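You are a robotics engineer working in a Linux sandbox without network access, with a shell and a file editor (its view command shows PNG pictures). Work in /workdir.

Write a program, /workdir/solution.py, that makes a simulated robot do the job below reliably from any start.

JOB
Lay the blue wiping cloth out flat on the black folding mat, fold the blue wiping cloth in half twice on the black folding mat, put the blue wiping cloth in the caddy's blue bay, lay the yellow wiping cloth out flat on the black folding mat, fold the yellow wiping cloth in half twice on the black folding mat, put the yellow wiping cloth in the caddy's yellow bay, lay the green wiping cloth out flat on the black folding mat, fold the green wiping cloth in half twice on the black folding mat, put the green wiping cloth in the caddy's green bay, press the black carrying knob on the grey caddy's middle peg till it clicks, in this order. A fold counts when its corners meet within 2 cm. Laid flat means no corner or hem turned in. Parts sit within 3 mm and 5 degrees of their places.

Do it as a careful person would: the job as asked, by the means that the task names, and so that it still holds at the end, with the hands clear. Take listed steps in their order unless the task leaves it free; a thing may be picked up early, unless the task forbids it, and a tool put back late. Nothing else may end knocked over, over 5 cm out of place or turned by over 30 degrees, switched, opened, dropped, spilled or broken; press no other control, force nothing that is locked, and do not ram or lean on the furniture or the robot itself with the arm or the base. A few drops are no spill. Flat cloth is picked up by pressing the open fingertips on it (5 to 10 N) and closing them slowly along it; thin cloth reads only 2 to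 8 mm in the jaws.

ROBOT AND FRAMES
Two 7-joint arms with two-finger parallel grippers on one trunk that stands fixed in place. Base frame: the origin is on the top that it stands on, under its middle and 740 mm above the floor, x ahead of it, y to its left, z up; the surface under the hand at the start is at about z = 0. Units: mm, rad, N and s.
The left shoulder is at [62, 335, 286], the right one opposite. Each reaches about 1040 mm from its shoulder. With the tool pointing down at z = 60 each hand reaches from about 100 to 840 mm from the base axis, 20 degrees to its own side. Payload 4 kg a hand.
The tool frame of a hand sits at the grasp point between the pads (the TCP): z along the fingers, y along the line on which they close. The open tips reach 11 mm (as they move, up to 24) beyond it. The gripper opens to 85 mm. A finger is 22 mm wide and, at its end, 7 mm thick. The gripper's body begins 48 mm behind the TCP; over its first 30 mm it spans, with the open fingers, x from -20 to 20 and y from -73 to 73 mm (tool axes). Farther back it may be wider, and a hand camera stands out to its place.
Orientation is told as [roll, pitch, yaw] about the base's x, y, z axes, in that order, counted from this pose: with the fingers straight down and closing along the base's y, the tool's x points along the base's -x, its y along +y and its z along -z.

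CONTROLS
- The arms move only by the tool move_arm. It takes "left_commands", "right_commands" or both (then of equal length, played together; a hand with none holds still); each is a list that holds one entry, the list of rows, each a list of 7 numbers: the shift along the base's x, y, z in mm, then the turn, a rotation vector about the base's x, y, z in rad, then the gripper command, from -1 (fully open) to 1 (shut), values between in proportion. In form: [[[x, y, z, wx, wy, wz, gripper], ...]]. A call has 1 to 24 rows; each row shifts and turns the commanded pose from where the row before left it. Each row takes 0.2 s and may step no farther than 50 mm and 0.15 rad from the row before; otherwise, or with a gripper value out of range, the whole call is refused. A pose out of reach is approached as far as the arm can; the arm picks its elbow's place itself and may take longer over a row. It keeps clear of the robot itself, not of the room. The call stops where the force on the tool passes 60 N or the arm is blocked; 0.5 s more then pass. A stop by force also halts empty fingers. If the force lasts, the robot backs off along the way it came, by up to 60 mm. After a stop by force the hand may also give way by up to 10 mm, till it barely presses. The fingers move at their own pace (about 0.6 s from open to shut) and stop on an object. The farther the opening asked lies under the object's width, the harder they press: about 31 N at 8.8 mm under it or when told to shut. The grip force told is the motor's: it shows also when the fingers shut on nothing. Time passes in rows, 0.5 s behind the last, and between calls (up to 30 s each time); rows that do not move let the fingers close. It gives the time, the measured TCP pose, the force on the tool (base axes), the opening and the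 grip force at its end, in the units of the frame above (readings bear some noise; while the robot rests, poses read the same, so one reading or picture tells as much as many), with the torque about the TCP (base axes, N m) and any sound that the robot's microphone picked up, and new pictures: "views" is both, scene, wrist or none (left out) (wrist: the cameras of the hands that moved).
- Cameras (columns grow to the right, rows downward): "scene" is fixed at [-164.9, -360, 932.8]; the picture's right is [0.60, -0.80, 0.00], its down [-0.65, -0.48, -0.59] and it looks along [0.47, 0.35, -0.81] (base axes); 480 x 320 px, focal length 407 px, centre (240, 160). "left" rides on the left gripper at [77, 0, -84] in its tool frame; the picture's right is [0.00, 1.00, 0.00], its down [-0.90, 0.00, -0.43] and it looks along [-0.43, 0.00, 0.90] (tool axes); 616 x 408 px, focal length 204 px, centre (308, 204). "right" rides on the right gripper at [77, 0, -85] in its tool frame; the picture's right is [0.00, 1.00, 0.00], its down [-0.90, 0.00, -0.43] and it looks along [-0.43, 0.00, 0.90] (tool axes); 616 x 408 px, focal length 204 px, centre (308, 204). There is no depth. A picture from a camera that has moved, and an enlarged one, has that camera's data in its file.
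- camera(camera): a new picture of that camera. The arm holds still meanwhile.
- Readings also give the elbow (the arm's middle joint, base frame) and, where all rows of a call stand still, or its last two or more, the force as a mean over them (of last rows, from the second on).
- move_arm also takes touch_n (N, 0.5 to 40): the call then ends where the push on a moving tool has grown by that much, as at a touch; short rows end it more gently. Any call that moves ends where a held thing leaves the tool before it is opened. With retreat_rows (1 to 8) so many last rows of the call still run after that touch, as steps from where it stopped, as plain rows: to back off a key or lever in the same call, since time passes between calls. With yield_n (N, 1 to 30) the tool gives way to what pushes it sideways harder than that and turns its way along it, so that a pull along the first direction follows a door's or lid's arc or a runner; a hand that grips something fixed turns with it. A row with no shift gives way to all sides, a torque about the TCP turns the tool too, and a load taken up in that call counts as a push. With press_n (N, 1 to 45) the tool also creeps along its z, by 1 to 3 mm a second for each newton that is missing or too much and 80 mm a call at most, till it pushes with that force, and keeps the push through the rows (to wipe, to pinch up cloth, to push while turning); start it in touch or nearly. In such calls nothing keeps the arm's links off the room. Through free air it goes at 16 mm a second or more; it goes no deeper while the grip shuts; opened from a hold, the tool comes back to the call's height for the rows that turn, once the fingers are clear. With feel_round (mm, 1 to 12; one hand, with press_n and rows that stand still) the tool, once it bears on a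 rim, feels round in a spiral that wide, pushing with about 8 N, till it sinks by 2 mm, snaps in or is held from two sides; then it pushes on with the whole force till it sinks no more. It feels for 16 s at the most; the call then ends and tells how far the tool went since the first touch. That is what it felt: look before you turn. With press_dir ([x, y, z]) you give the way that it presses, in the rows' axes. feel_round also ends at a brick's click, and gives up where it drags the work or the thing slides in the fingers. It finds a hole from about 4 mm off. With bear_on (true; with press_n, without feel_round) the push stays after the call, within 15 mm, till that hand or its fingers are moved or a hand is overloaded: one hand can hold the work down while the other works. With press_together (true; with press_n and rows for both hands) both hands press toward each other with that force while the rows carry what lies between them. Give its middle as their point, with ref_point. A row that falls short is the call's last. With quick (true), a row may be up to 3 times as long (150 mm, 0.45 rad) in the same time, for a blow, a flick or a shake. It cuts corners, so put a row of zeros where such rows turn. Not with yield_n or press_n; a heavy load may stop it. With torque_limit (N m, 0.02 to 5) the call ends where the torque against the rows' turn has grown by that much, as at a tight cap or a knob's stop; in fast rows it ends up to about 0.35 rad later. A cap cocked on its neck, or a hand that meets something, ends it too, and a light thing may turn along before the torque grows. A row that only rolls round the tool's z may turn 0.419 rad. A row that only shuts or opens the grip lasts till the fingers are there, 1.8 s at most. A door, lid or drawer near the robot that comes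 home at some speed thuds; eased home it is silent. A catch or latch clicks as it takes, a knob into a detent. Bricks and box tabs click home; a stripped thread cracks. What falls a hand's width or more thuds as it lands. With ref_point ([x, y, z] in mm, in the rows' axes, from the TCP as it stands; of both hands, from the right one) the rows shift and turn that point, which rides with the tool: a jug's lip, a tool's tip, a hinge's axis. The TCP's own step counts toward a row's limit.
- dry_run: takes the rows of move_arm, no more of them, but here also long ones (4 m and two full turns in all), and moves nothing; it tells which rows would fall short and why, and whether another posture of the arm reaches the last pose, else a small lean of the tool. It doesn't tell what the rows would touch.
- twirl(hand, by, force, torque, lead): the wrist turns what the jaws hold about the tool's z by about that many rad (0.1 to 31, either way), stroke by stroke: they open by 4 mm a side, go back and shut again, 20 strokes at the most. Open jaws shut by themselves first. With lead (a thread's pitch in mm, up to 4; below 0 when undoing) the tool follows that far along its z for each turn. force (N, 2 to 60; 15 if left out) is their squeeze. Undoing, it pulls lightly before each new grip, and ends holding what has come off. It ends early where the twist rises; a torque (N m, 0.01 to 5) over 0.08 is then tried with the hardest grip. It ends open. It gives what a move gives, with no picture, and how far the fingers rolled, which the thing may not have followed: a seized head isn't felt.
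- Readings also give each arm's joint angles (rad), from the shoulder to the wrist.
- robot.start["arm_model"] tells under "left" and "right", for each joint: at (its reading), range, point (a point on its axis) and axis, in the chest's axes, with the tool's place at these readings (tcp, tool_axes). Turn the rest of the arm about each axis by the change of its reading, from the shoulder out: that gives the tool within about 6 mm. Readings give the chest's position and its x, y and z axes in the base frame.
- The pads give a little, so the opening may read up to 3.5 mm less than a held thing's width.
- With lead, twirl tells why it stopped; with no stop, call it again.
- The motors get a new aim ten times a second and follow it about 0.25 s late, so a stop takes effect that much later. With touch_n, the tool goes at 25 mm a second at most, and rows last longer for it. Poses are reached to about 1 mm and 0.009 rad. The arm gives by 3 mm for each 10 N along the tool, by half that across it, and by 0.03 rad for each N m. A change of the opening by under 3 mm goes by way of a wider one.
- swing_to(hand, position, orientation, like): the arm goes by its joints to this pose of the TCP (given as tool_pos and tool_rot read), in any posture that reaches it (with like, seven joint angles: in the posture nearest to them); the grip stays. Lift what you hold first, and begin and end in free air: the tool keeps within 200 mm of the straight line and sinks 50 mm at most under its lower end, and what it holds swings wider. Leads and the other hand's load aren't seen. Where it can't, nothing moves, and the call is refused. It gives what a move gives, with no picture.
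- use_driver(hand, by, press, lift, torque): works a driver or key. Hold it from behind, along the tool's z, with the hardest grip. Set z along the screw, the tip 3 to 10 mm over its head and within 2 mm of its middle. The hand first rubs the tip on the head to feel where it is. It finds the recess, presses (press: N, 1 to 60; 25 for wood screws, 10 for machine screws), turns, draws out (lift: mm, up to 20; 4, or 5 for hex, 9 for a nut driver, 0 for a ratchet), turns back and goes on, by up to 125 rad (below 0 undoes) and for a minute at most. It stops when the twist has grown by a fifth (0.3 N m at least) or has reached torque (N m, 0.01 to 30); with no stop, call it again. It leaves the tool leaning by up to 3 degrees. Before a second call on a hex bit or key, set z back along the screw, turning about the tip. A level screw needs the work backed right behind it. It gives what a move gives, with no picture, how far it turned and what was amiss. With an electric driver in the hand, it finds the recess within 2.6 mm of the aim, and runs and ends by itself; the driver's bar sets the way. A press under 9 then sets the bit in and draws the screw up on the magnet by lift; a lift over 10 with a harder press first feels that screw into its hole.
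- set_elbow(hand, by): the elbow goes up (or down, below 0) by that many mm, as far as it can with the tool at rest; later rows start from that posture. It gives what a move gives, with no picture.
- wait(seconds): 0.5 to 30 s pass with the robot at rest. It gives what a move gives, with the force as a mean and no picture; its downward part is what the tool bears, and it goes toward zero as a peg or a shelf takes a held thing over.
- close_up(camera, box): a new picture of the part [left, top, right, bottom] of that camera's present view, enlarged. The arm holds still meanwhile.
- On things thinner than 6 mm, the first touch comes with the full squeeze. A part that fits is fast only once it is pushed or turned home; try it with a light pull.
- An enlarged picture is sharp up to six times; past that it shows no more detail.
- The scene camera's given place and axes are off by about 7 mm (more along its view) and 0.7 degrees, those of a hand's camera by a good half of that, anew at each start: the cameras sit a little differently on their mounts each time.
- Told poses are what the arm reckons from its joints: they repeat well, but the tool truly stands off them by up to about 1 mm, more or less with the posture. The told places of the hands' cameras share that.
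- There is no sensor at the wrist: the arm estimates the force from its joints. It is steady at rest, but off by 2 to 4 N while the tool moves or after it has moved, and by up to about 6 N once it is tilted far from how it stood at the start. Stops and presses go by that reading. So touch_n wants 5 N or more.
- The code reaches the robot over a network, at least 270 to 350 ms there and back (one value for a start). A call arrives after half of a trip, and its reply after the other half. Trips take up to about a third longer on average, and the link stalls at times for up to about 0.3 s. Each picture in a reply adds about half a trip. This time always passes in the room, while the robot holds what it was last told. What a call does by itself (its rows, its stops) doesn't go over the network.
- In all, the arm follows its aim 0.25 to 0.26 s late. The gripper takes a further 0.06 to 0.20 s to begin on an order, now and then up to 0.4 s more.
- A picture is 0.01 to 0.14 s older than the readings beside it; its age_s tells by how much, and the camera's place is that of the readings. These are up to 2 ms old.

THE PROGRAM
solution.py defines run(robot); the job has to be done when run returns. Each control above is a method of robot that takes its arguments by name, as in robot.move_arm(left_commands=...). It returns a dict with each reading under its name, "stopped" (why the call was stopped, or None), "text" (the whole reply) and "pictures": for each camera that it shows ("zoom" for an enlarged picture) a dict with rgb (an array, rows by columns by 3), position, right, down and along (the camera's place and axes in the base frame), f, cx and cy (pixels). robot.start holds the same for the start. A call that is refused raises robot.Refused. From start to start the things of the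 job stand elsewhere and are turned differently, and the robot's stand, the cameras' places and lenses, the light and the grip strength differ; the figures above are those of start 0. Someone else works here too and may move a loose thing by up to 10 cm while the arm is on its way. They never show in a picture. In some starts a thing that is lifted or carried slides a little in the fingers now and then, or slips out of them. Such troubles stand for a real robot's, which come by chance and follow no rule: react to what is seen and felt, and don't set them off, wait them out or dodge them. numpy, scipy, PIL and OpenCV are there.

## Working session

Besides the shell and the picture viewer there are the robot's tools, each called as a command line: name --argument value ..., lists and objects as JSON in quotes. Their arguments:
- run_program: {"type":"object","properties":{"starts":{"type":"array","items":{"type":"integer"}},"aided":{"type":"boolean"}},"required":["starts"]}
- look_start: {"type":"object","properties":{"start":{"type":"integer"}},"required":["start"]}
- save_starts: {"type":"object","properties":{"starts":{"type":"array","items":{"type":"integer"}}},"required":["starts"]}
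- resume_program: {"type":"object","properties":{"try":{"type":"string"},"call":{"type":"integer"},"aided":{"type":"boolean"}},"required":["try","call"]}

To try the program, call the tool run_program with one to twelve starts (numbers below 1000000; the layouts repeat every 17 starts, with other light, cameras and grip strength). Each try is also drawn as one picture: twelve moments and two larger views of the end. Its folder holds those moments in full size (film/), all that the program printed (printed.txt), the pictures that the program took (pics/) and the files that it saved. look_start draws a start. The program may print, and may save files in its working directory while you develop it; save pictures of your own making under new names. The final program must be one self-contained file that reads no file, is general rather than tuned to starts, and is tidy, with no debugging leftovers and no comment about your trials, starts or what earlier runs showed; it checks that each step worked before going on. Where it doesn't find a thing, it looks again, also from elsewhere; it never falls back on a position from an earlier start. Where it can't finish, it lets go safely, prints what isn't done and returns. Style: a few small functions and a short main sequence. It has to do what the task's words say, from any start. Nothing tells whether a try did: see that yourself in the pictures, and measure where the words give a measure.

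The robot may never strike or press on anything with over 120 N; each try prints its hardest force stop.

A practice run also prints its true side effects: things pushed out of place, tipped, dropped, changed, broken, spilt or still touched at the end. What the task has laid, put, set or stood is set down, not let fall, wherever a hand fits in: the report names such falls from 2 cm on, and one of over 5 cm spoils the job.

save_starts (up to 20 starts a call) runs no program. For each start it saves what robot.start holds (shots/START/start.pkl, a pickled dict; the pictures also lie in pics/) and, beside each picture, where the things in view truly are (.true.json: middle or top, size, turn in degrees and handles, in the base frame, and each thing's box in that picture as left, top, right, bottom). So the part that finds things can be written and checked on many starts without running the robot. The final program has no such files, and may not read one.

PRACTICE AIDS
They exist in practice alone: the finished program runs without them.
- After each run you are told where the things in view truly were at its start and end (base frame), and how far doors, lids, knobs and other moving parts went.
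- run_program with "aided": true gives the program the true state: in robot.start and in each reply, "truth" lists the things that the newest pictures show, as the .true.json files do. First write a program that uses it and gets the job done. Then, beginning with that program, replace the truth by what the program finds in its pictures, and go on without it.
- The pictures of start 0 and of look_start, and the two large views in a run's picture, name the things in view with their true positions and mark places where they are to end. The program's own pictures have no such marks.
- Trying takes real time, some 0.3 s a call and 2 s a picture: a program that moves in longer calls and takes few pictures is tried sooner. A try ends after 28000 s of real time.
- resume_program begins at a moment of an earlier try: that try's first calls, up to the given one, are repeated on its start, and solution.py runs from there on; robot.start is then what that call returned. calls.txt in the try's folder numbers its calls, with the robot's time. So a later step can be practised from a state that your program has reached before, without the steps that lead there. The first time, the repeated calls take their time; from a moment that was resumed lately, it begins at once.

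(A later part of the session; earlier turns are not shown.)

```bash
cd /workdir && cat src/d_cloth.py
```

```text
# ---------------------------------------------------------------- handling cloth

def hover(hands, spots, gap, lean=np.zeros(2)):
    """Brings each hand over its spot (place, yaw); the left turns first and then comes in from its side."""
    for hand in HANDS:
        if hand not in spots or (hand == "left" and len(spots) == 2):
            park(hands, hand)
    for hand in sorted(spots, reverse=True):
        place, yaw = spots[hand]
        if hand == "left" and len(spots) == 2:
            hands.travel(hand, np.array([place[0], max(place[1], spots["right"][0][1] + 260)]), 150, yaw, gap, -lean)
            hands.move({hand: [hands.to(hand, place, 90)]})
        else:
            hands.travel(hand, place, 90, yaw, gap, lean)


def closing_yaw(hand, place, way):
    """The handier of the two yaws at which the fingers close along that way."""
    return min(bearing(across(way)), bearing(-across(way)), key=lambda yaw: abs(wrist_turn(hand, place, yaw) - 2.8))


def knead(hands, which, gaps, z=4.0, drift=np.zeros(2)):
    """Presses the fingertips on what lies under them and takes them slowly through these gaps."""
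    steps = [hands.aim[which[0]][6]] * 2
    for gap in gaps + 2 * gaps[-1:]:
        steps += [*np.linspace(steps[-1], gap, round(abs(gap - steps[-1]) / 7) + 1)[1:], gap]
    heights = z - np.maximum(shortening(np.array(steps)) - min(steps[0], 2), 0)
    hands.move({hand: [hands.to(hand, z=heights[0] + up) for up in (20, 0)] for hand in which}, step=35, least=2)
    hands.move({hand: [hands.to(hand, hands.place(hand) + gap * drift + row % 2 * 1.5 * heading(hands.aim[hand][3]),
                                heights[row], gap=gap) for row, gap in enumerate(steps)] for hand in which}, press_n=7)


def pinch(hands, which, z=4.0):
    knead(hands, which, [0], z)
    if any(5 < hands.opening(hand) < 10 for hand in which):
        dbg('THICK', [hands.opening(h) for h in which], [hands.reading[h + '_finger_force'] for h in which])  #D
        hands.move({hand: [hands.to(hand, hands.place(hand) + row % 2 * 1.5 * heading(hands.aim[hand][3]))
                           for row in range(10)] for hand in which}, press_n=5)
    dbg('PINCHED', [hands.opening(h) for h in which], [hands.reading[h + '_finger_force'] for h in which])  #D
    if not hands.holding(which):
        raise Missed("the fingers did not get the cloth")


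def carry(hands, paths, step):
    if not hands.move(paths, step=step) or not hands.holding(paths):
        dbg('LOST', [hands.opening(h) for h in paths], [hands.reading[h + '_finger_force'] for h in paths])  #D
        raise Missed("a hand lost its hold or was stopped on the way")


def drape(hands, ends, way, course):
    """Lowers what hangs from the hands while drawing it that way, through points (distance to the end, height)."""
    paths = {hand: [hands.to(hand, end - way * back, z) for back, z in course] for hand, end in ends.items()}
    carry(hands, {hand: path[:1] for hand, path in paths.items()}, 22)
    tr('up')  #D
    carry(hands, {hand: path[1:] for hand, path in paths.items()}, 20)


def let_go(hands, which, gap=44):
    """Opens the fingers and takes them up."""
    paths = {hand: [hands.to(hand, z=hands.aim[hand][2] + up, gap=gap) for up in (2, 30, 100)] for hand in which}
    if not hands.move(paths, least=3):
        hands.move({hand: path[1:] for hand, path in paths.items()}, least=3)


def set_down(hands):
    """After a step went wrong: lowers whatever is still held and lets go of it."""
    busy = [hand for hand in HANDS if hands.aim[hand][6] < 1]
    high = [hand for hand in busy if hands.aim[hand][2] > 25]
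    if any(hands.holding([hand]) for hand in high):
        hands.move({hand: [hands.to(hand, z=min(70, hands.aim[hand][2]))] for hand in high}, step=30)
        hands.move({hand: [hands.to(hand, z=20)] for hand in high}, step=5, touch_n=8)
    if busy:
        let_go(hands, busy)


# ---------------------------------------------------------------- laying out flat

def clearance(poses):
    """The room between two upright hands, each given as (x, y, yaw)."""
    discs = np.array([[0, 0, 55], [0, 52, 18], [0, -52, 18], [-82, 0, 22]])
    a, b = (pose[:2] + discs[:, :2] @ [heading(pose[2]), across(heading(pose[2]))] for pose in poses)
    return (length(a[:, None] - b) - discs[:, 2:] - discs[:, 2]).min()


def plan_lift(bench, grips, way):
    """For an edge in each hand: the cost and the courses that bring the hands side by side, ready to draw that way."""
    spots = {hand: grip[0] for hand, grip in grips.items()}
    chord, middle = spots["left"] - spots["right"], (spots["left"] + spots["right"]) / 2
    turn = np.arctan2(chord[0], chord[1])
    if abs(turn) > 1.85 or any(length(spots[hand] - SHOULDER[hand][:2]) > 700 for hand in HANDS):
        return None
    parts = np.linspace(0, 1, 5)
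    middles = np.linspace(middle, bench.work - 60 * way, 5)
    halves = heading(bearing(chord) + parts * turn).T * length(chord) / 2
    options = {hand: [] for hand in HANDS}
    for hand, skew, flip in itertools.product(HANDS, (0, 0.3, -0.3, 0.6, -0.6), (0, np.pi)):
        edge, places = bearing(grips[hand][1]), middles + SIGN[hand] * halves
        untwist = (bearing(across(way)) - edge - turn + np.pi) % (2 * np.pi) - np.pi
        yaws = wrist_yaw(hand, spots[hand], edge + skew + flip) + parts * (turn + np.clip(untwist, -1, 1))
        visited = np.r_[places, [places[-1] - 180 * way, places[-1] + 160 * way]] - SHOULDER[hand][:2]
        wrist = SIGN[hand] * (np.r_[yaws, yaws[-1], yaws[-1]] - bearing(visited.T))
        lean = within_reach(hand, np.r_[spots[hand], 0, 0, 0, 0, 0])[4:6]
        tilt = abs(cross(heading(yaws[0]), lean))
        if abs(wrist - np.pi).max() < np.pi - 0.3 and tilt < 0.12 and length(lean) < 0.4:
            options[hand].append((abs(skew) + 6 * tilt + 0.05 * abs(wrist[0] - 2.2), np.c_[places, yaws]))
    pairs = sorted(itertools.product(*options.values()), key=lambda pair: pair[0][0] + pair[1][0])
    for (cost_left, left), (cost_right, right) in pairs:
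        if min(map(clearance, zip(left, right))) > 14:
            return cost_left + cost_right + 0.3 * abs(turn), way, {"left": left, "right": right}
    return None


def likely_hems(cloth):
    """Stretches of the outline, as (promise, first point, last point), that may be one hem of the cloth."""
    count = len(cloth.ring)
    for first, last in itertools.permutations(cloth.corners, 2):
        distance, arc = length(first.point - last.point), (last.index - first.index) % count
        full = np.interp(distance, (152, 215, 236), (0, 0.45, 1))
        fits = 0.03 if distance > SIDE + 12 else 0.2 + 1.8 * min(1, distance / arc) ** 14 * full
        if 140 < arc < 0.55 * count:
            yield (first.trust + 0.05) * (last.trust + 0.05) * fits, first.index + 21, first.index + arc - 21
    for corner, arc in itertools.product(cloth.corners, (150, -150, 175, -175, 200, -200)):
        straight = length(cloth.ring[(corner.index + arc) % count] - corner.point) / abs(arc)
        promise = (corner.trust + 0.05) * 0.35 * min(straight, 1) ** 6 * np.sqrt(abs(arc) / 200)
        yield promise, *sorted((corner.index + 21 * np.sign(arc), corner.index + arc))


def choose_lift(bench, cloth, held_last, chance):
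    """The most promising lift that the hands can do, as (way, courses, length between the hands if it shows)."""
    best, least = None, 0.015 if cloth.spread < 0.42 and len(held_last) != 1 else 0.0005
    for promise, first, last in sorted(likely_hems(cloth), reverse=True):
        grips = cloth.grip(first), cloth.grip(last)
        promise *= (1, 0.6, 0.05 if cloth.spread < 0.85 else 0.3)[sum(any(length(place - old) < 55 for old in held_last) for place, _ in grips)]
        span = length(grips[0][0] - grips[1][0])
        shortened = cloth.box.filled > 0.85 and span < cloth.box.size.max() - 72
        promise *= 0.2 ** (shortened + sum(bench.straddles(*grip) for grip in grips))
        if promise < least or min(abs(place - bench.caddy).max() for place, _ in grips) < 205:
            continue
        for order, way in ((grips, -X), (grips[::-1], X)):
            lift = plan_lift(bench, dict(zip(HANDS, order)), way)
            worth = lift and promise * np.exp(-0.4 * lift[0]) * chance.uniform(0.7, 1)
            if lift and worth > least:
                best, least = (way, lift[2], span if span > max(190, 0.95 * (last - first)) else None), worth
                note = promise, lift[0], grips[0][0], grips[1][0], span, last - first  #D
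    if best: dbg('PAIR', *note)  #D
    return best


def shake(hands):
    swings = (50, -50, 50, -50, 50, -50, 50, -50, -50, 50, 50, 0, 0, 0, 0, 0)
    carry(hands, {hand: [hands.to(hand, hands.place(hand) + swing * X) for swing in swings] for hand in HANDS}, 125)


def hang_and_lay(hands, bench, way, courses, span):
    """Lifts the cloth that both hands hold by an edge, lays it out and tells where it let go.

    The lower hem lands beside the mat, whose edge then catches and opens whatever is tucked under."""
    carry(hands, {hand: [hands.to(hand, pose[:2], z, pose[2]) for pose, z in zip(course, (110, 200, 250, 275, 285))]
                  for hand, course in courses.items()}, 35)
    if span is None:
        hands.move({hand: [hands.to(hand, bench.work - 60 * way + SIGN[hand] * 135 * Y)] for hand in HANDS},
                   step=4, touch_n=5)
        span = length(hands.place("left") - hands.place("right")) - 6
    dbg('SPAN', span, way); tr('up')  #D
    if span > 260 and hands.holding(["right"]):
        let_go(hands, ["left"])
        park(hands, "left")
        return trail(hands, bench)
    shake(hands)
    landing = (bench.mat.centre - bench.work) @ way - bench.mat.size[0] / 2 - 50
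    for course in ([(landing, 245), (landing, 200)],
                   [(landing + 65, 150), (landing + 135, 90), (landing + 185, 52), (65, 35), (100, 10)]):
        carry(hands, {hand: [hands.to(hand, bench.work + ahead * way + SIGN[hand] * span / 2 * Y, z)
                             for ahead, z in course] for hand in HANDS}, 22)
    let_go(hands, HANDS)
    return [hands.place(hand) for hand in HANDS]


def lift_and_lay(hands, bench, way, courses, span):
    """Lays the cloth anew by two points; if one slips, the other hand draws it out rather than leave a heap."""
    hover(hands, {hand: (course[0, :2], course[0, 2]) for hand, course in courses.items()}, 44)
    pinch(hands, HANDS)
    try:
        return hang_and_lay(hands, bench, way, courses, span)
    except Missed:
        back = bench.work - (hands.place("left") + hands.place("right")) / 2
        hands.move({hand: [hands.to(hand, hands.place(hand) + back + 100 * np.sign(back[0]) * X, 25)]
                    for hand in HANDS if hands.aim[hand][6] < 1}, step=22)
        raise


def trail(hands, bench):
    """Lets the cloth hang from the right hand and draws it out slantwise over the mat."""
    way = unit(Y - X)
    end, place = bench.work + 135 * way, hands.place("right")
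    turn = np.clip(wrist_turn("right", place, hands.aim["right"][3]), 1.2, 5)
    carry(hands, {"right": [hands.to("right", z=max(200, hands.aim["right"][2])),
                            hands.to("right", end - 310 * way, 350, 0.5 - turn)]}, 35)
    drape(hands, {"right": end}, way, [(313, 308), (263, 284), (110, 199), (33, 101), (0, 8)])
    let_go(hands, ["right"])
    return [end]


def take_corner(hands, bench, cloth, toward, chance):
    """Pinches the cloth, and no other, with the right hand; best at a corner that lies that way."""
    def promise(choice):
        place, way = cloth.grip(choice[1])
        lean = within_reach("right", np.r_[place, 0, 0, 0, 0, 0])[4:6]
        crowded = (abs(place - bench.caddy).max() < 205
                   or any(length(other.nearest(place) - place) < 45 for other in bench.others if other is not cloth))
        awkward = 6 * abs(cross(way, lean)) + length(lean) + bench.straddles(place, way) + 3 * crowded
        return choice[0] + (place - cloth.centre) @ toward / 150 - awkward + chance.uniform(0, 0.3)

    choices = [(corner.trust, corner.index + side) for corner in cloth.corners for side in (21, -21)]
    place, way = cloth.grip(max(choices + [(0.1, index) for index in range(0, len(cloth.ring), 30)], key=promise)[1])
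    hover(hands, {"right": (place, closing_yaw("right", place, across(way)))}, 44)
    pinch(hands, ["right"], 3)
    return place


def draw_onto_mat(hands, bench, cloth, chance):
    """Takes the cloth by one corner; slides it onto the mat, or lays it anew if it is there already."""
    toward = np.zeros(2) if bench.mat.holds(cloth.centre, -20) else unit(bench.work - cloth.centre)
    place = take_corner(hands, bench, cloth, toward, chance)
    if not toward.any():
        return trail(hands, bench)
    end = bench.work + 105 * toward
    yaw = np.clip(hands.aim["right"][3], -5, -0.3)
    carry(hands, {"right": [hands.to("right", place + 20 * toward, 60), hands.to("right", end - 20 * toward, 60, yaw),
                            hands.to("right", end, 12, yaw)]}, 25)
    let_go(hands, ["right"])
    return [end]


def hang_beside_mat(hands, bench, cloth, toward, chance):
    """Draws a cloth off the mat and lifts it there, which also frees one that clings to the mat."""
    place, beside = take_corner(hands, bench, cloth, toward, chance), bench.mat.centre - 260 * Y
    yaw = -np.clip(wrist_turn("right", place, hands.aim["right"][3]), 1.2, 5)
    carry(hands, {"right": [hands.to("right", z=50)] + [hands.to("right", beside, z, yaw) for z in (160, 350)]}, 25)


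def clear_mat(hands, bench, cloth, chance):
    """Takes off the mat any other cloth that has got there, and tells whether there was one."""
    for other in bench.others:
        if bench.mat.holds(other.ring, -40).any():
            dbg('ACT clear')  #D
            hang_beside_mat(hands, bench, other, 3 * unit(other.centre - cloth.centre), chance)
            drape(hands, {"right": hands.place("right") - 125 * Y}, -Y, [(125, 340), (100, 200), (50, 90), (0, 14)])
            let_go(hands, ["right"])
            return True
    return False


def smooth(hands, bench, corners, goals):
    """Presses on the tips of two opposite corners with the shut fingers and strokes them to their places."""
    def on_mat(corner):
        places = corner.front + np.arange(11, 120)[:, None] * corner.inward
        return places[bench.mat.holds(places, -3).argmax()]

    pairs = dict(zip(HANDS, sorted(zip(corners, goals), key=lambda pair: -pair[1][1])))
    hover(hands, {hand: (on_mat(corner), SIGN[hand] * QUARTER) for hand, (corner, _) in pairs.items()}, 0)
    hands.move({hand: [hands.to(hand, z=25), hands.to(hand, z=5)] for hand in HANDS}, step=35, least=2)
    hands.move({hand: [hands.to(hand), hands.to(hand, hands.place(hand) + goal - corner.ideal - corner.inward)]
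                for hand, (corner, goal) in pairs.items()}, step=8, least=3, press_n=6)
    hands.move({hand: [hands.to(hand, z=110)] for hand in HANDS})


def iron(hands, bench, cure, fold, inward, depth=0.0):
    """Opens what is turned in or pleated at a point of the outline, and presses its crease flat.

    A flap on top is swept out by one finger while the other pins the cloth. A small one underneath is scooped up,
    and stays behind when the fingers open again. A pleat is spread along the hem."""
    hand = "left" if fold[1] > bench.work[1] + 60 else "right"
    yaw = closing_yaw(hand, fold, across(inward) if cure == "spread" else inward)
    if cure == "swept":
        hover(hands, {hand: (fold + (depth + 20) * inward, yaw)}, 0, -0.05 * inward)
        knead(hands, [hand], 12 * [depth + 19] + [min(2 * depth + 28, 80)], drift=-inward / 2)
    elif cure == "scooped":
        hover(hands, {hand: (fold + inward, yaw)}, 32)
        knead(hands, [hand], [8, 36])
    else:
        hover(hands, {hand: (fold + 8 * inward, yaw)}, 12)
        knead(hands, [hand], [56])
    hands.move({hand: [hands.to(hand, z=30)] + [hands.to(hand, fold, z, gap=0) for z in (30, 30, 9, 2, 2, 60)]},
               least=2)


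class Square:
    """A cloth that lies nearly open: its corners, matched to their places on the mat."""

    def __init__(self, bench, cloth, corners):
        self.goals = bench.work + SIDE / 2 * np.array([[1, 1], [-1, 1], [-1, -1], [1, -1]]) @ bench.mat.axes
        self.corners = min((corners[k:] + corners[:k] for k in range(4)),
                           key=lambda order: length([corner.ideal for corner in order] - self.goals).sum())
        self.points = points = np.array([corner.ideal for corner in self.corners])
        self.dent = cloth.dent(corners)
        sides, diagonals = length(points - np.roll(points, 1, 0)), length(points[:2] - points[2:])
        self.misses = length(points - self.goals).reshape(2, 2).sum(0) - diagonals
        self.shortfall = SIDE - sides.min()
        placed = abs(cloth.box.angle) < 0.15 and bench.mat.holds(cloth.ring, -4).all()
        even = self.shortfall < 11 and diagonals.min() > 1.414 * SIDE - 10 and np.ptp(diagonals) < 16
        self.flat = placed and even and cloth.spread > 0.96 and self.dent[0] < 6 and all(one.sharp for one in corners)
        dbg('SQUARE', sum(c.sharp for c in corners), sides, diagonals, length(points - self.goals), cloth.spread, cloth.creases[:, 2].max(), 'dent', self.dent[0], [c.feat for c in self.corners])  #D

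    def untucked(self, cloth, held):
        """Whether nothing seems to lie underneath, where pressing would crease it, after a lay by these points."""
        def clean(hem, slack):
            corners = [self.corners[slot] for slot in hem]
            return (length(corners[0].ideal - corners[1].ideal) > SIDE - slack
                    and all(corner.sharp or cloth.shows_flap(corner) for corner in corners))

        order = np.argsort(length(self.points - np.mean(held, axis=0)))
        return cloth.spread > 0.88 and clean(order[2:], 11) and (clean(order[:2], 16) or length(held[0] - held[-1]) > 187)


def touch_up(hands, bench, cloth, square, done, chance):
    """Does the next thing that a nearly open cloth needs, if any is left; done lists what it has had so far."""
    blunt = [slot for slot, corner in enumerate(square.corners) if not corner.sharp]
    deeds, (depth, dent, inward) = [deed for deed, _ in done], square.dent
    if depth > 5.5 and cloth.spread > 0.96 and deeds[-1:] == ["smoothed"] and "spread" not in deeds:
        done.append(("spread", []))
        dbg('ACT spread', int(depth), cloth.roughness(dent, 25))  #D
        iron(hands, bench, "spread", dent, inward)
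        return True
    for slot in blunt:
        corner, had = square.corners[slot], [deed for deed, slots in done if slot in slots]
        shows = cloth.shows_flap(corner)
        if had[-1:] == ["smoothed"] or (not had and shows and corner.missing > 12):
            cures = ["swept", "scooped"] if shows or chance.random() < 0.2 else ["scooped", "swept"]
            cure = next((cure for cure in cures if cure not in had), None)
            if not cure or (cure == "scooped" and corner.missing > 13):
                return False
            done.append((cure, [slot]))
            dbg('ACT', 'top' if cure == 'swept' else 'under', slot, int(corner.missing), int(shows))  #D
            iron(hands, bench, cure, corner.front, corner.inward, np.clip(corner.missing, 14, 30))
            return True
    if len(done) > 11 or deeds[-3:] == 3 * ["smoothed"]:
        return False
    first = max((0, 1), key=lambda k: square.misses[k] + 25 * (k in blunt or k + 2 in blunt)
                - 200 * (done[-1:] == [("smoothed", [k, k + 2])]))
    done.append(("smoothed", [first, first + 2]))
    dbg('ACT smooth', first)  #D
    smooth(hands, bench, square.corners[first::2], square.goals[first::2])
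    return True


def lay_anew(hands, bench, cloth, held, losses, chance):
    """Lifts the cloth in the best way there is, lays it on the mat and tells where the hands let go."""
    if losses % 3 == 2:
        dbg('ACT free')  #D
        hang_beside_mat(hands, bench, cloth, -Y, chance)
        return trail(hands, bench)
    lift = bench.mat.holds(cloth.centre, 10) and choose_lift(bench, cloth, held, chance)
    dbg('ACT', *(('lift',) if lift else ('draw',)))  #D
    return lift_and_lay(hands, bench, *lift) if lift else draw_onto_mat(hands, bench, cloth, chance)


def lay_flat(hands, bench, colour, chance):
    """Works on the cloth till it lies flat and square on the mat, and returns its corners."""
    done, held, doubts, losses, slack = [], [], 0, 0, 7.0
    for _ in range(V['rounds']):
        tag(colour + '_see', colour)  #D
        cloth = bench.see_cloth(colour)
        corners = cloth.square()
        tr('see'); vary_lay(); tag('')  #D
        square = corners and Square(bench, cloth, corners)
        try:
            if clear_mat(hands, bench, cloth, chance):
                continue
            if square and square.flat:
                if square.shortfall < slack:
                    return square.points
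                slack += 0.5
            ready = square and (done or not held or square.untucked(cloth, held) or doubts > 1 and cloth.spread > 0.88)
            doubts = 0 if ready else doubts + (cloth.spread > 0.88)
            if not (ready and touch_up(hands, bench, cloth, square, done, chance)):
                done, held = [], [] if done else held
                held, losses = lay_anew(hands, bench, cloth, held, losses, chance), 0
        except (Failed, hands.robot.Refused) as trouble:
            dbg('FAILED', trouble)  #D
            losses += 1
            set_down(hands)
    raise Failed(f"the {colour} cloth would not lie flat")
```

```bash
cd /workdir && cat src/e_fold.py src/f_knob.py; cat dev/build.sh dev/vars.py dev/full.py
```

```text
# ---------------------------------------------------------------- folding and stowing

def see_folded(bench, colour, folds):
    """The cloth after one fold or two, if it has the shape that even folds give."""
    tag(colour + '_fold')  #D
    cloth = bench.see_cloth(colour, radius=160)
    box, size = cloth.box, (SIDE / 2, SIDE + 4 if folds == 1 else SIDE / 2)
    dbg('FOLDED', box.size, box.filled, box.angle, box.centre, cloth.spread * 100); tr('folded'); tag('')  #D
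    if (abs(box.size - 5 - size).max() > 9 or box.filled < 0.96 - 0.02 * folds
            or (folds > 1 and cloth.stagger(Y - X) > 15)):
        raise Failed(f"a fold of the {colour} cloth is uneven")
    return cloth


def see_corner(hands, hand, colour, guess, outward):
    """The cloth's corner near a guess, as the hand sees it from where it is."""
    tag('corner')  #D
    plan = Plan(hands.picture(hand, np.r_[guess, 4], 45), guess, 45)
    tag('')  #D
    for ring in plan.outlines(plan.coloured(colour), 200):
        dbg('CORNER', ring[(ring @ outward).argmax()], guess); tr('corner')  #D
        return ring[(ring @ outward).argmax()]
    raise Failed(f"a corner of the {colour} cloth is not where it was")


def fold_once(hands, corners):
    """Lifts the cloth by both ends of a middle line, so that its halves hang together, and lays it down."""
    left, right = corners[:2].mean(0), corners[2:].mean(0)
    along = unit(left - right)
    dbg('ACT fold 2')  #D
    hover(hands, {"left": (left - 22 * along, bearing(-along)), "right": (right + 22 * along, bearing(-along))}, 44)
    pinch(hands, HANDS)
    carry(hands, {hand: [hands.to(hand, hands.place(hand) + 2 * SIGN[hand] * along, z) for z in (20, 126)]
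                  for hand in HANDS}, 15)
    ahead = (FOLD_LINE - corners[:, 0].mean()) * X
    drape(hands, {hand: hands.place(hand) + ahead for hand in HANDS}, -across(along),
          [(215, 120), (155, 101), (110, 87), (63, 65), (23, 36), (0, 10)])
    let_go(hands, HANDS)


def jaw(hands, hand, place, z, lean, gap, yaw=None):
    """The pose of a leaning hand that has the tip of its lower finger there."""
    pose = hands.to(hand, place, z, yaw, lean, gap)
    tips = attitude(pose).apply([[0, side * gap / 2, shortening(gap)] for side in (1, -1)])
    pose[:3] -= tips[tips[:, 2].argmin()]
    return pose


def nip(hands, hand, edge, inward, tilt, misses):
    """Scoops up a folded edge with one finger and shuts the other on it; tilting keeps thick layers from shearing."""
    low, deeper = max(3.3 - misses, 1.5), 4 * min(misses, 3)
    course = ((-12, 25, 30, 0), (-12, low, 30, 0), (3, low, 30, 0), (3, low, 30, 0), (9, 10, 26, 0.5),
              (12, 11, 22, 1), (14, 10, 0, 1), (14, 10, 0, 1))
    hover(hands, {hand: (edge, closing_yaw(hand, edge, inward))}, 30, 0.3 * inward)
    hands.move({hand: [jaw(hands, hand, edge + (ahead + deeper * (ahead > 0)) * inward, z - part * deeper / 4,
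                           (0.3 + part * tilt) * inward, gap) for ahead, z, gap, part in course]}, least=3)
    dbg('GRIP', hands.opening(hand)); tr('grip')  #D
    if not hands.holding([hand]):
        let_go(hands, [hand], 16)
        raise Missed("the fingers did not get the fold")


def pat(hands, hand, places, z, lean):
    """Presses the cloth down at these places with the shut fingers."""
    hands.move({hand: [hands.to(hand, place, z + up, lean=lean, gap=0)
                       for place in places for up in (50, 14, 0, 0, 50)]}, least=2)


def clamp(hands, hand, cloth, colour, side, along, entry, place, height, slant):
    """Takes all layers of an edge that runs toward the side, where the other hand holds and raises it.

    The lower finger goes in under it, and slides along to its place; both are measured from the free end."""
    other = HANDS[hand == "left"]
    nipped, corner, lean = hands.place(other), cloth.farthest(-side - along) + 8 * side, 0.75 * along
    carry(hands, {other: [hands.to(other, nipped + height * (along / 7 - side / 6), height, lean=slant)]}, 15)
    hands.travel(hand, corner + 45 * side - 30 * along, 70, bearing(side), 60, lean)
    corner, yaw = see_corner(hands, hand, colour, corner, -side - along), hands.aim[hand][3]
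    entry, place = (corner + offset * side + 22 * along for offset in (entry, place))
    hands.move({hand: [jaw(hands, hand, entry - 40 * along, 11, lean, 60, yaw - 0.35 * SIGN[hand])]}, step=20)
    hands.move({hand: [jaw(hands, hand, entry, 11, lean, 60), jaw(hands, hand, place, 11, lean, 60, yaw)]}, step=8)
    hands.move({hand: [jaw(hands, hand, place, 11, lean, gap) for gap in (45, 30, 15, 0, 0)],
                other: [hands.to(other, nipped + (8 - 0.3 * z) * side + 8 * along, z)
                        for z in 15 + (height - 15) * np.array([0.73, 0.49, 0.27, 0.09, 0])]}, least=2)
    hands.move({other: [hands.to(other, hands.place(other) - back * unit(slant), z, gap=24)
                        for back, z in ((0, 16), (25, 30), (35, 100))]}, least=3)
    hands.move({other: [hands.to(other, nipped + 80 * side + 80 * along, 160, lean=0)]})
    dbg('CLAMP', hands.opening(hand), hands.place(hand)); tr('clamp')  #D
    if not hands.holding([hand]):
        raise Missed("the fingers did not get round the layers")


def fold_again(hands, bench, colour, misses):
    """Takes the strip's right end over onto its left end, corner on corner."""
    strip = see_folded(bench, colour, 1)
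    side, along = strip.box.axes
    nip(hands, "left", strip.nearest(strip.farthest(side - along) + 22 * along + 10 * side), -side, 0, misses)
    clamp(hands, "right", strip, colour, side, along, entry=56, place=24, height=70, slant=-0.6 * side - 0.25 * along)
    hands.travel("left", np.array([560.0, 280.0]), 200, QUARTER)
    carry(hands, {"right": [hands.to("right", hands.place("right") + ahead * along, z, lean=lean * along) for ahead, z, lean
                            in ((20, 55, 0.75), (72, 85, 0.5), (122, 80, 0.2), (168, 58, -0.2))]}, 15)
    above = hands.to("right", gap=20)
    corner = see_corner(hands, "right", colour, strip.farthest(along - side), along - side)
    end = corner + 32 * side - 16 * along
    carry(hands, {"right": [hands.to("right", end - back * along, z, lean=lean * along)
                            for back, z, lean in ((30, 55, -0.2), (0, 14, -0.5))]}, 15)
    dbg('END', end); tr('end')  #D
    hands.move({"right": [hands.to("right", end + ahead * along, z, gap=20)
                          for ahead, z in ((0, 14), (25, 25), (40, 90))] + [above]}, least=3)
    overshoot = see_corner(hands, "right", colour, corner, along - side) - corner
    dbg('OVER', overshoot); tr('end')  #D
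    if max(overshoot @ along - 2, -overshoot @ side) > 14:
        raise Failed(f"the second fold of the {colour} cloth went too far")
    pat(hands, "right", [end + 12 * along + aside * side for aside in (0, -22)], 7, 0)


def stow(hands, bench, colour, misses):
    """Takes the folded cloth by both its far folds and draws it over a wall into its bay, which keeps the layers taut."""
    label = clear_bay(hands, bench, colour)
    pack = see_folded(bench, colour, 2)
    side, along = pack.box.axes
    way = -label.axes[0] if bench.bays[colour][0] > 0 else label.axes[1]
    dbg('ACT stow', 'xy'[int(way[1] > .5)])  #D
    hands.travel("left", pack.centre + 100 * side + 240 * along, 150, bearing(-along))
    nip(hands, "right", pack.farthest(side - along), unit(along - side), 0.6, misses)
    clamp(hands, "left", pack, colour, -along, -side, entry=69, place=58, height=62, slant=0.8 * along - 0.45 * side)
    carry(hands, {"left": [hands.to("left", hands.place("left") - back * side, z, lean=-lean * side)
                           for back, z, lean in ((25, 60, 0.75), (60, 120, 0.6), (80, 175, 0.4))]}, 15)
    park(hands, "right")
    middle, beyond = label.centre + 4 * across(way), 112 if bench.bays[colour][1] > 0 else 130
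    course = [hands.to("left", middle + ahead * way, z, wrist_yaw("left", middle, bearing(across(way))), lean * way)
              for ahead, z, lean in ((beyond, 175, 0.7), (beyond, 135, 0.7), (80, 124, 0.7), (56, 105, 0.7),
                                     (16, 72, 0.7), (-16, 36, 0.65), (-30, 12, 0.45))]
    carry(hands, {"left": course[:2]}, 20)
    tr('up')  #D
    carry(hands, {"left": course[2:]}, 12)
    let_go(hands, ["left"], 20)
    tr('laid')  #D
    pat(hands, "left", [middle - 48 * way, middle + 54 * way - 50 * across(way)], 11, 0.45 * way)
    check_stowed(hands, colour, label, way - across(way))


def check_stowed(hands, colour, label, outward):
    """The folded cloth must cover the label, lettering and all, and still be square, with its corners together."""
    tag(colour + '_bay')  #D
    plan = Plan(look(hands, "left", label.centre, 130, height=240, turned=1), label.centre, 130, z=10)
    mask = plan.coloured(colour)
    rings, covered = plan.outlines(mask, 5000), mask[label.holds(plan.points, -8)].mean()
    cloth = Cloth(plan, rings[0]) if rings else None
    tr('bay'); tag('')  #D
    if rings: cloth.stagger(outward); dbg('STOWED', cloth.box.size, cloth.box.filled, cloth.box.centre - label.centre, covered, cloth.roughness(label.centre, 90))  #D
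    if not (cloth and covered > 0.97 and label.holds(cloth.ring, 22).all() and cloth.box.size.max() < 143
            and cloth.box.filled > 0.913 and cloth.stagger(outward) < 27):
        raise Failed(f"the {colour} cloth does not lie folded in its bay")


def take_from_caddy(hands, bench, colour, chance):
    """Brings a cloth that lies badly in or on the caddy back to the mat."""
    park(hands, "right")
    for _ in range(5):
        tag(colour + '_back')  #D
        plan = Plan(look(hands, "left", bench.caddy, 200, turned=1), bench.caddy, 170, z=10)
        tag('')  #D
        mask, local = plan.coloured(colour), (plan.points - bench.caddy) @ bench.axes.T
        off_label = abs(local - bench.bays[colour]).max(2)
        strays = mask & (off_label > 68)
        if strays.sum() < 900 and mask[off_label < 52].mean() < 0.93:
            return
        room = np.minimum(cv2.distanceTransform(np.uint8(mask), cv2.DIST_L2, 3), 22) ** 4 * (1 + 4 * strays)
        room = np.float64(room * (abs(abs(local) - 82) < (48, 60)).all(2)).ravel() + 1e-9
        place = chance.choice(plan.points.reshape(-1, 2), p=room / room.sum())
        try:
            hover(hands, {"left": (place, QUARTER)}, 44)
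            hands.move({"left": [hands.to("left", z=5)]}, step=5, touch_n=6)
            pinch(hands, ["left"], hands.aim["left"][2])
            carry(hands, {"left": [hands.to("left", z=290), hands.to("left", bench.work - 100 * X, 290)]}, 30)
            drape(hands, {"left": bench.work + 60 * X}, X, [(213, 188), (76, 115), (0, 20)])
        except Failed:
            pass
        set_down(hands)


def fold_and_stow(hands, bench, colour, corners):
    """Folds the flat cloth and stows it; a step that misses is done again as long as the cloth lies evenly."""
    fold_once(hands, corners)
    for step in (fold_again, stow):
        for misses in range(6):
            try:
                step(hands, bench, colour, misses)
                break
            except Missed as trouble:
                dbg('FAILED', trouble)  #D
                set_down(hands)
        else:
            raise Failed(f"the fingers kept missing the {colour} cloth")


def put_away(hands, bench, colour, chance):
    """Lays one cloth flat, folds it and stows it, beginning anew if a step goes wrong."""
    for _ in range(V['tries']):
        try:
            corners = lay_flat(hands, bench, colour, chance)
            vary_fold()  #D
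            return fold_and_stow(hands, bench, colour, corners)
        except (Failed, hands.robot.Refused) as trouble:
            dbg('FAILED', trouble)  #D
            reason = trouble
            set_down(hands)
            take_from_caddy(hands, bench, colour, chance)
    raise Failed(reason)


# ---------------------------------------------------------------- the knob

def over_knob(hands, place, z, gap):
    """The left hand's pose for a knob at that place; it leans so that the elbow keeps off the room's wall."""
    return hands.to("left", place + 2 * Y, z, QUARTER, 0.27 * Y, gap)


def has_knob(hands):
    return 31 < hands.opening("left") < 39


def pick_knob(hands, bench):
    for _ in range(4):
        tag('knob', 'black carry')  #D
        knob = bench.see_knob()
        dbg('KNOB', knob); tr('knob'); tag('')  #D
        hands.move({"left": [over_knob(hands, knob, z, 56) for z in (100, 62)]})
        if hands.move({"left": [over_knob(hands, knob, 40, 56)]}, step=5, touch_n=10) or hands.aim["left"][2] < 44:
            hands.move({"left": [hands.to("left", gap=0)]}, least=3)
            hands.move({"left": [hands.to("left", z=110)]}, step=25)
            if has_knob(hands):
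                return
        let_go(hands, ["left"], 56)
        bench.knob = None
    raise Failed("the knob could not be picked up")


def lower_knob(hands, place, above, lowest):
    """Brings the knob over a place and down till it bears on something."""
    hands.move({"left": [over_knob(hands, place, z, 0) for z in (110, above)]}, step=25)
    hands.move({"left": [hands.to("left", z=lowest)]}, step=3, touch_n=6)


def stand_knob_aside(hands, bench):
    """Stands the held knob in the bay that has no label."""
    bench.knob = bench.caddy - sum(bench.bays.values()) @ bench.axes
    lower_knob(hands, bench.knob, 55, 36)
    let_go(hands, ["left"], 56)


def clear_bay(hands, bench, colour):
    """Finds a bay, and takes the knob out of it if it stands there."""
    for _ in range(4):
        tag('bay')  #D
        knob = bench.see_knob()
        if abs(bench.axes @ (knob - bench.caddy) - bench.bays[colour]).max() > 82:
            return bench.see_bay(colour, around(bench.caddy - 20 * Y, 70))
        pick_knob(hands, bench)
        stand_knob_aside(hands, bench)
        tag('', colour)  #D
    raise Failed(f"the knob is in the {colour} bay")


def press_knob_on(hands, bench):
    """Sets the knob on the peg and presses till the click is heard."""
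    for _ in range(5):
        pick_knob(hands, bench)
        tag('peg')  #D
        peg = bench.see_peg()
        dbg('PEG', peg); tag('')  #D
        hands.clicked = False
        lower_knob(hands, peg, 100, 72)
        for options in ({"press_n": 25, "feel_round": 6}, {"press_n": 40, "feel_round": 10}):
            if has_knob(hands) and not hands.clicked:
                hands.move({"left": [hands.measured("left")]}, least=3, press_dir=[0, 0, -1], **options)
        tr('felt')  #D
        if hands.clicked:
            return let_go(hands, ["left"], 60)
        hands.move({"left": [hands.to("left", z=110)]}, step=5)
        if has_knob(hands):
            stand_knob_aside(hands, bench)
    raise Failed("the knob did not click onto the peg")


# ---------------------------------------------------------------- the job

def run(robot):
    hands, chance = Hands(robot), np.random.default_rng(0)
    to_do = [f"folding and stowing the {colour} cloth" for colour in HUES] + ["pressing the knob on"]
    try:
        bench = Bench(hands)
        for colour in V['colours']:
            put_away(hands, bench, colour, chance)
            to_do.pop(0)
        press_knob_on(hands, bench)
        dbg('DONE'); tag('final'); look(hands, "left", bench.caddy, 190, turned=1)  #D
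    except (Failed, Stuck, robot.Refused) as trouble:
        print(f"Stopped: {trouble}. Not done: {', '.join(to_do)}.")
        with contextlib.suppress(Failed, Stuck, robot.Refused):
            set_down(hands)
#!/bin/bash
cd /workdir; cat src/[a-z]_*.py dev/vars.py $1 dev/proxy.py > solution.py; python3 -m py_compile solution.py && date
python3 /workdir/dev/lint.py

V = dict(colours=['blue', 'yellow', 'green'], rounds=20, tries=1, tmax=1000, minus=0)
def _pick(*a): return a[_RNG.integers(len(a))]
def vary_lay():
    if _ST['t'] > V['tmax']: raise TimeoutError
def vary_fold(): pass
V['tmax']=1700; V['tries']=8
```

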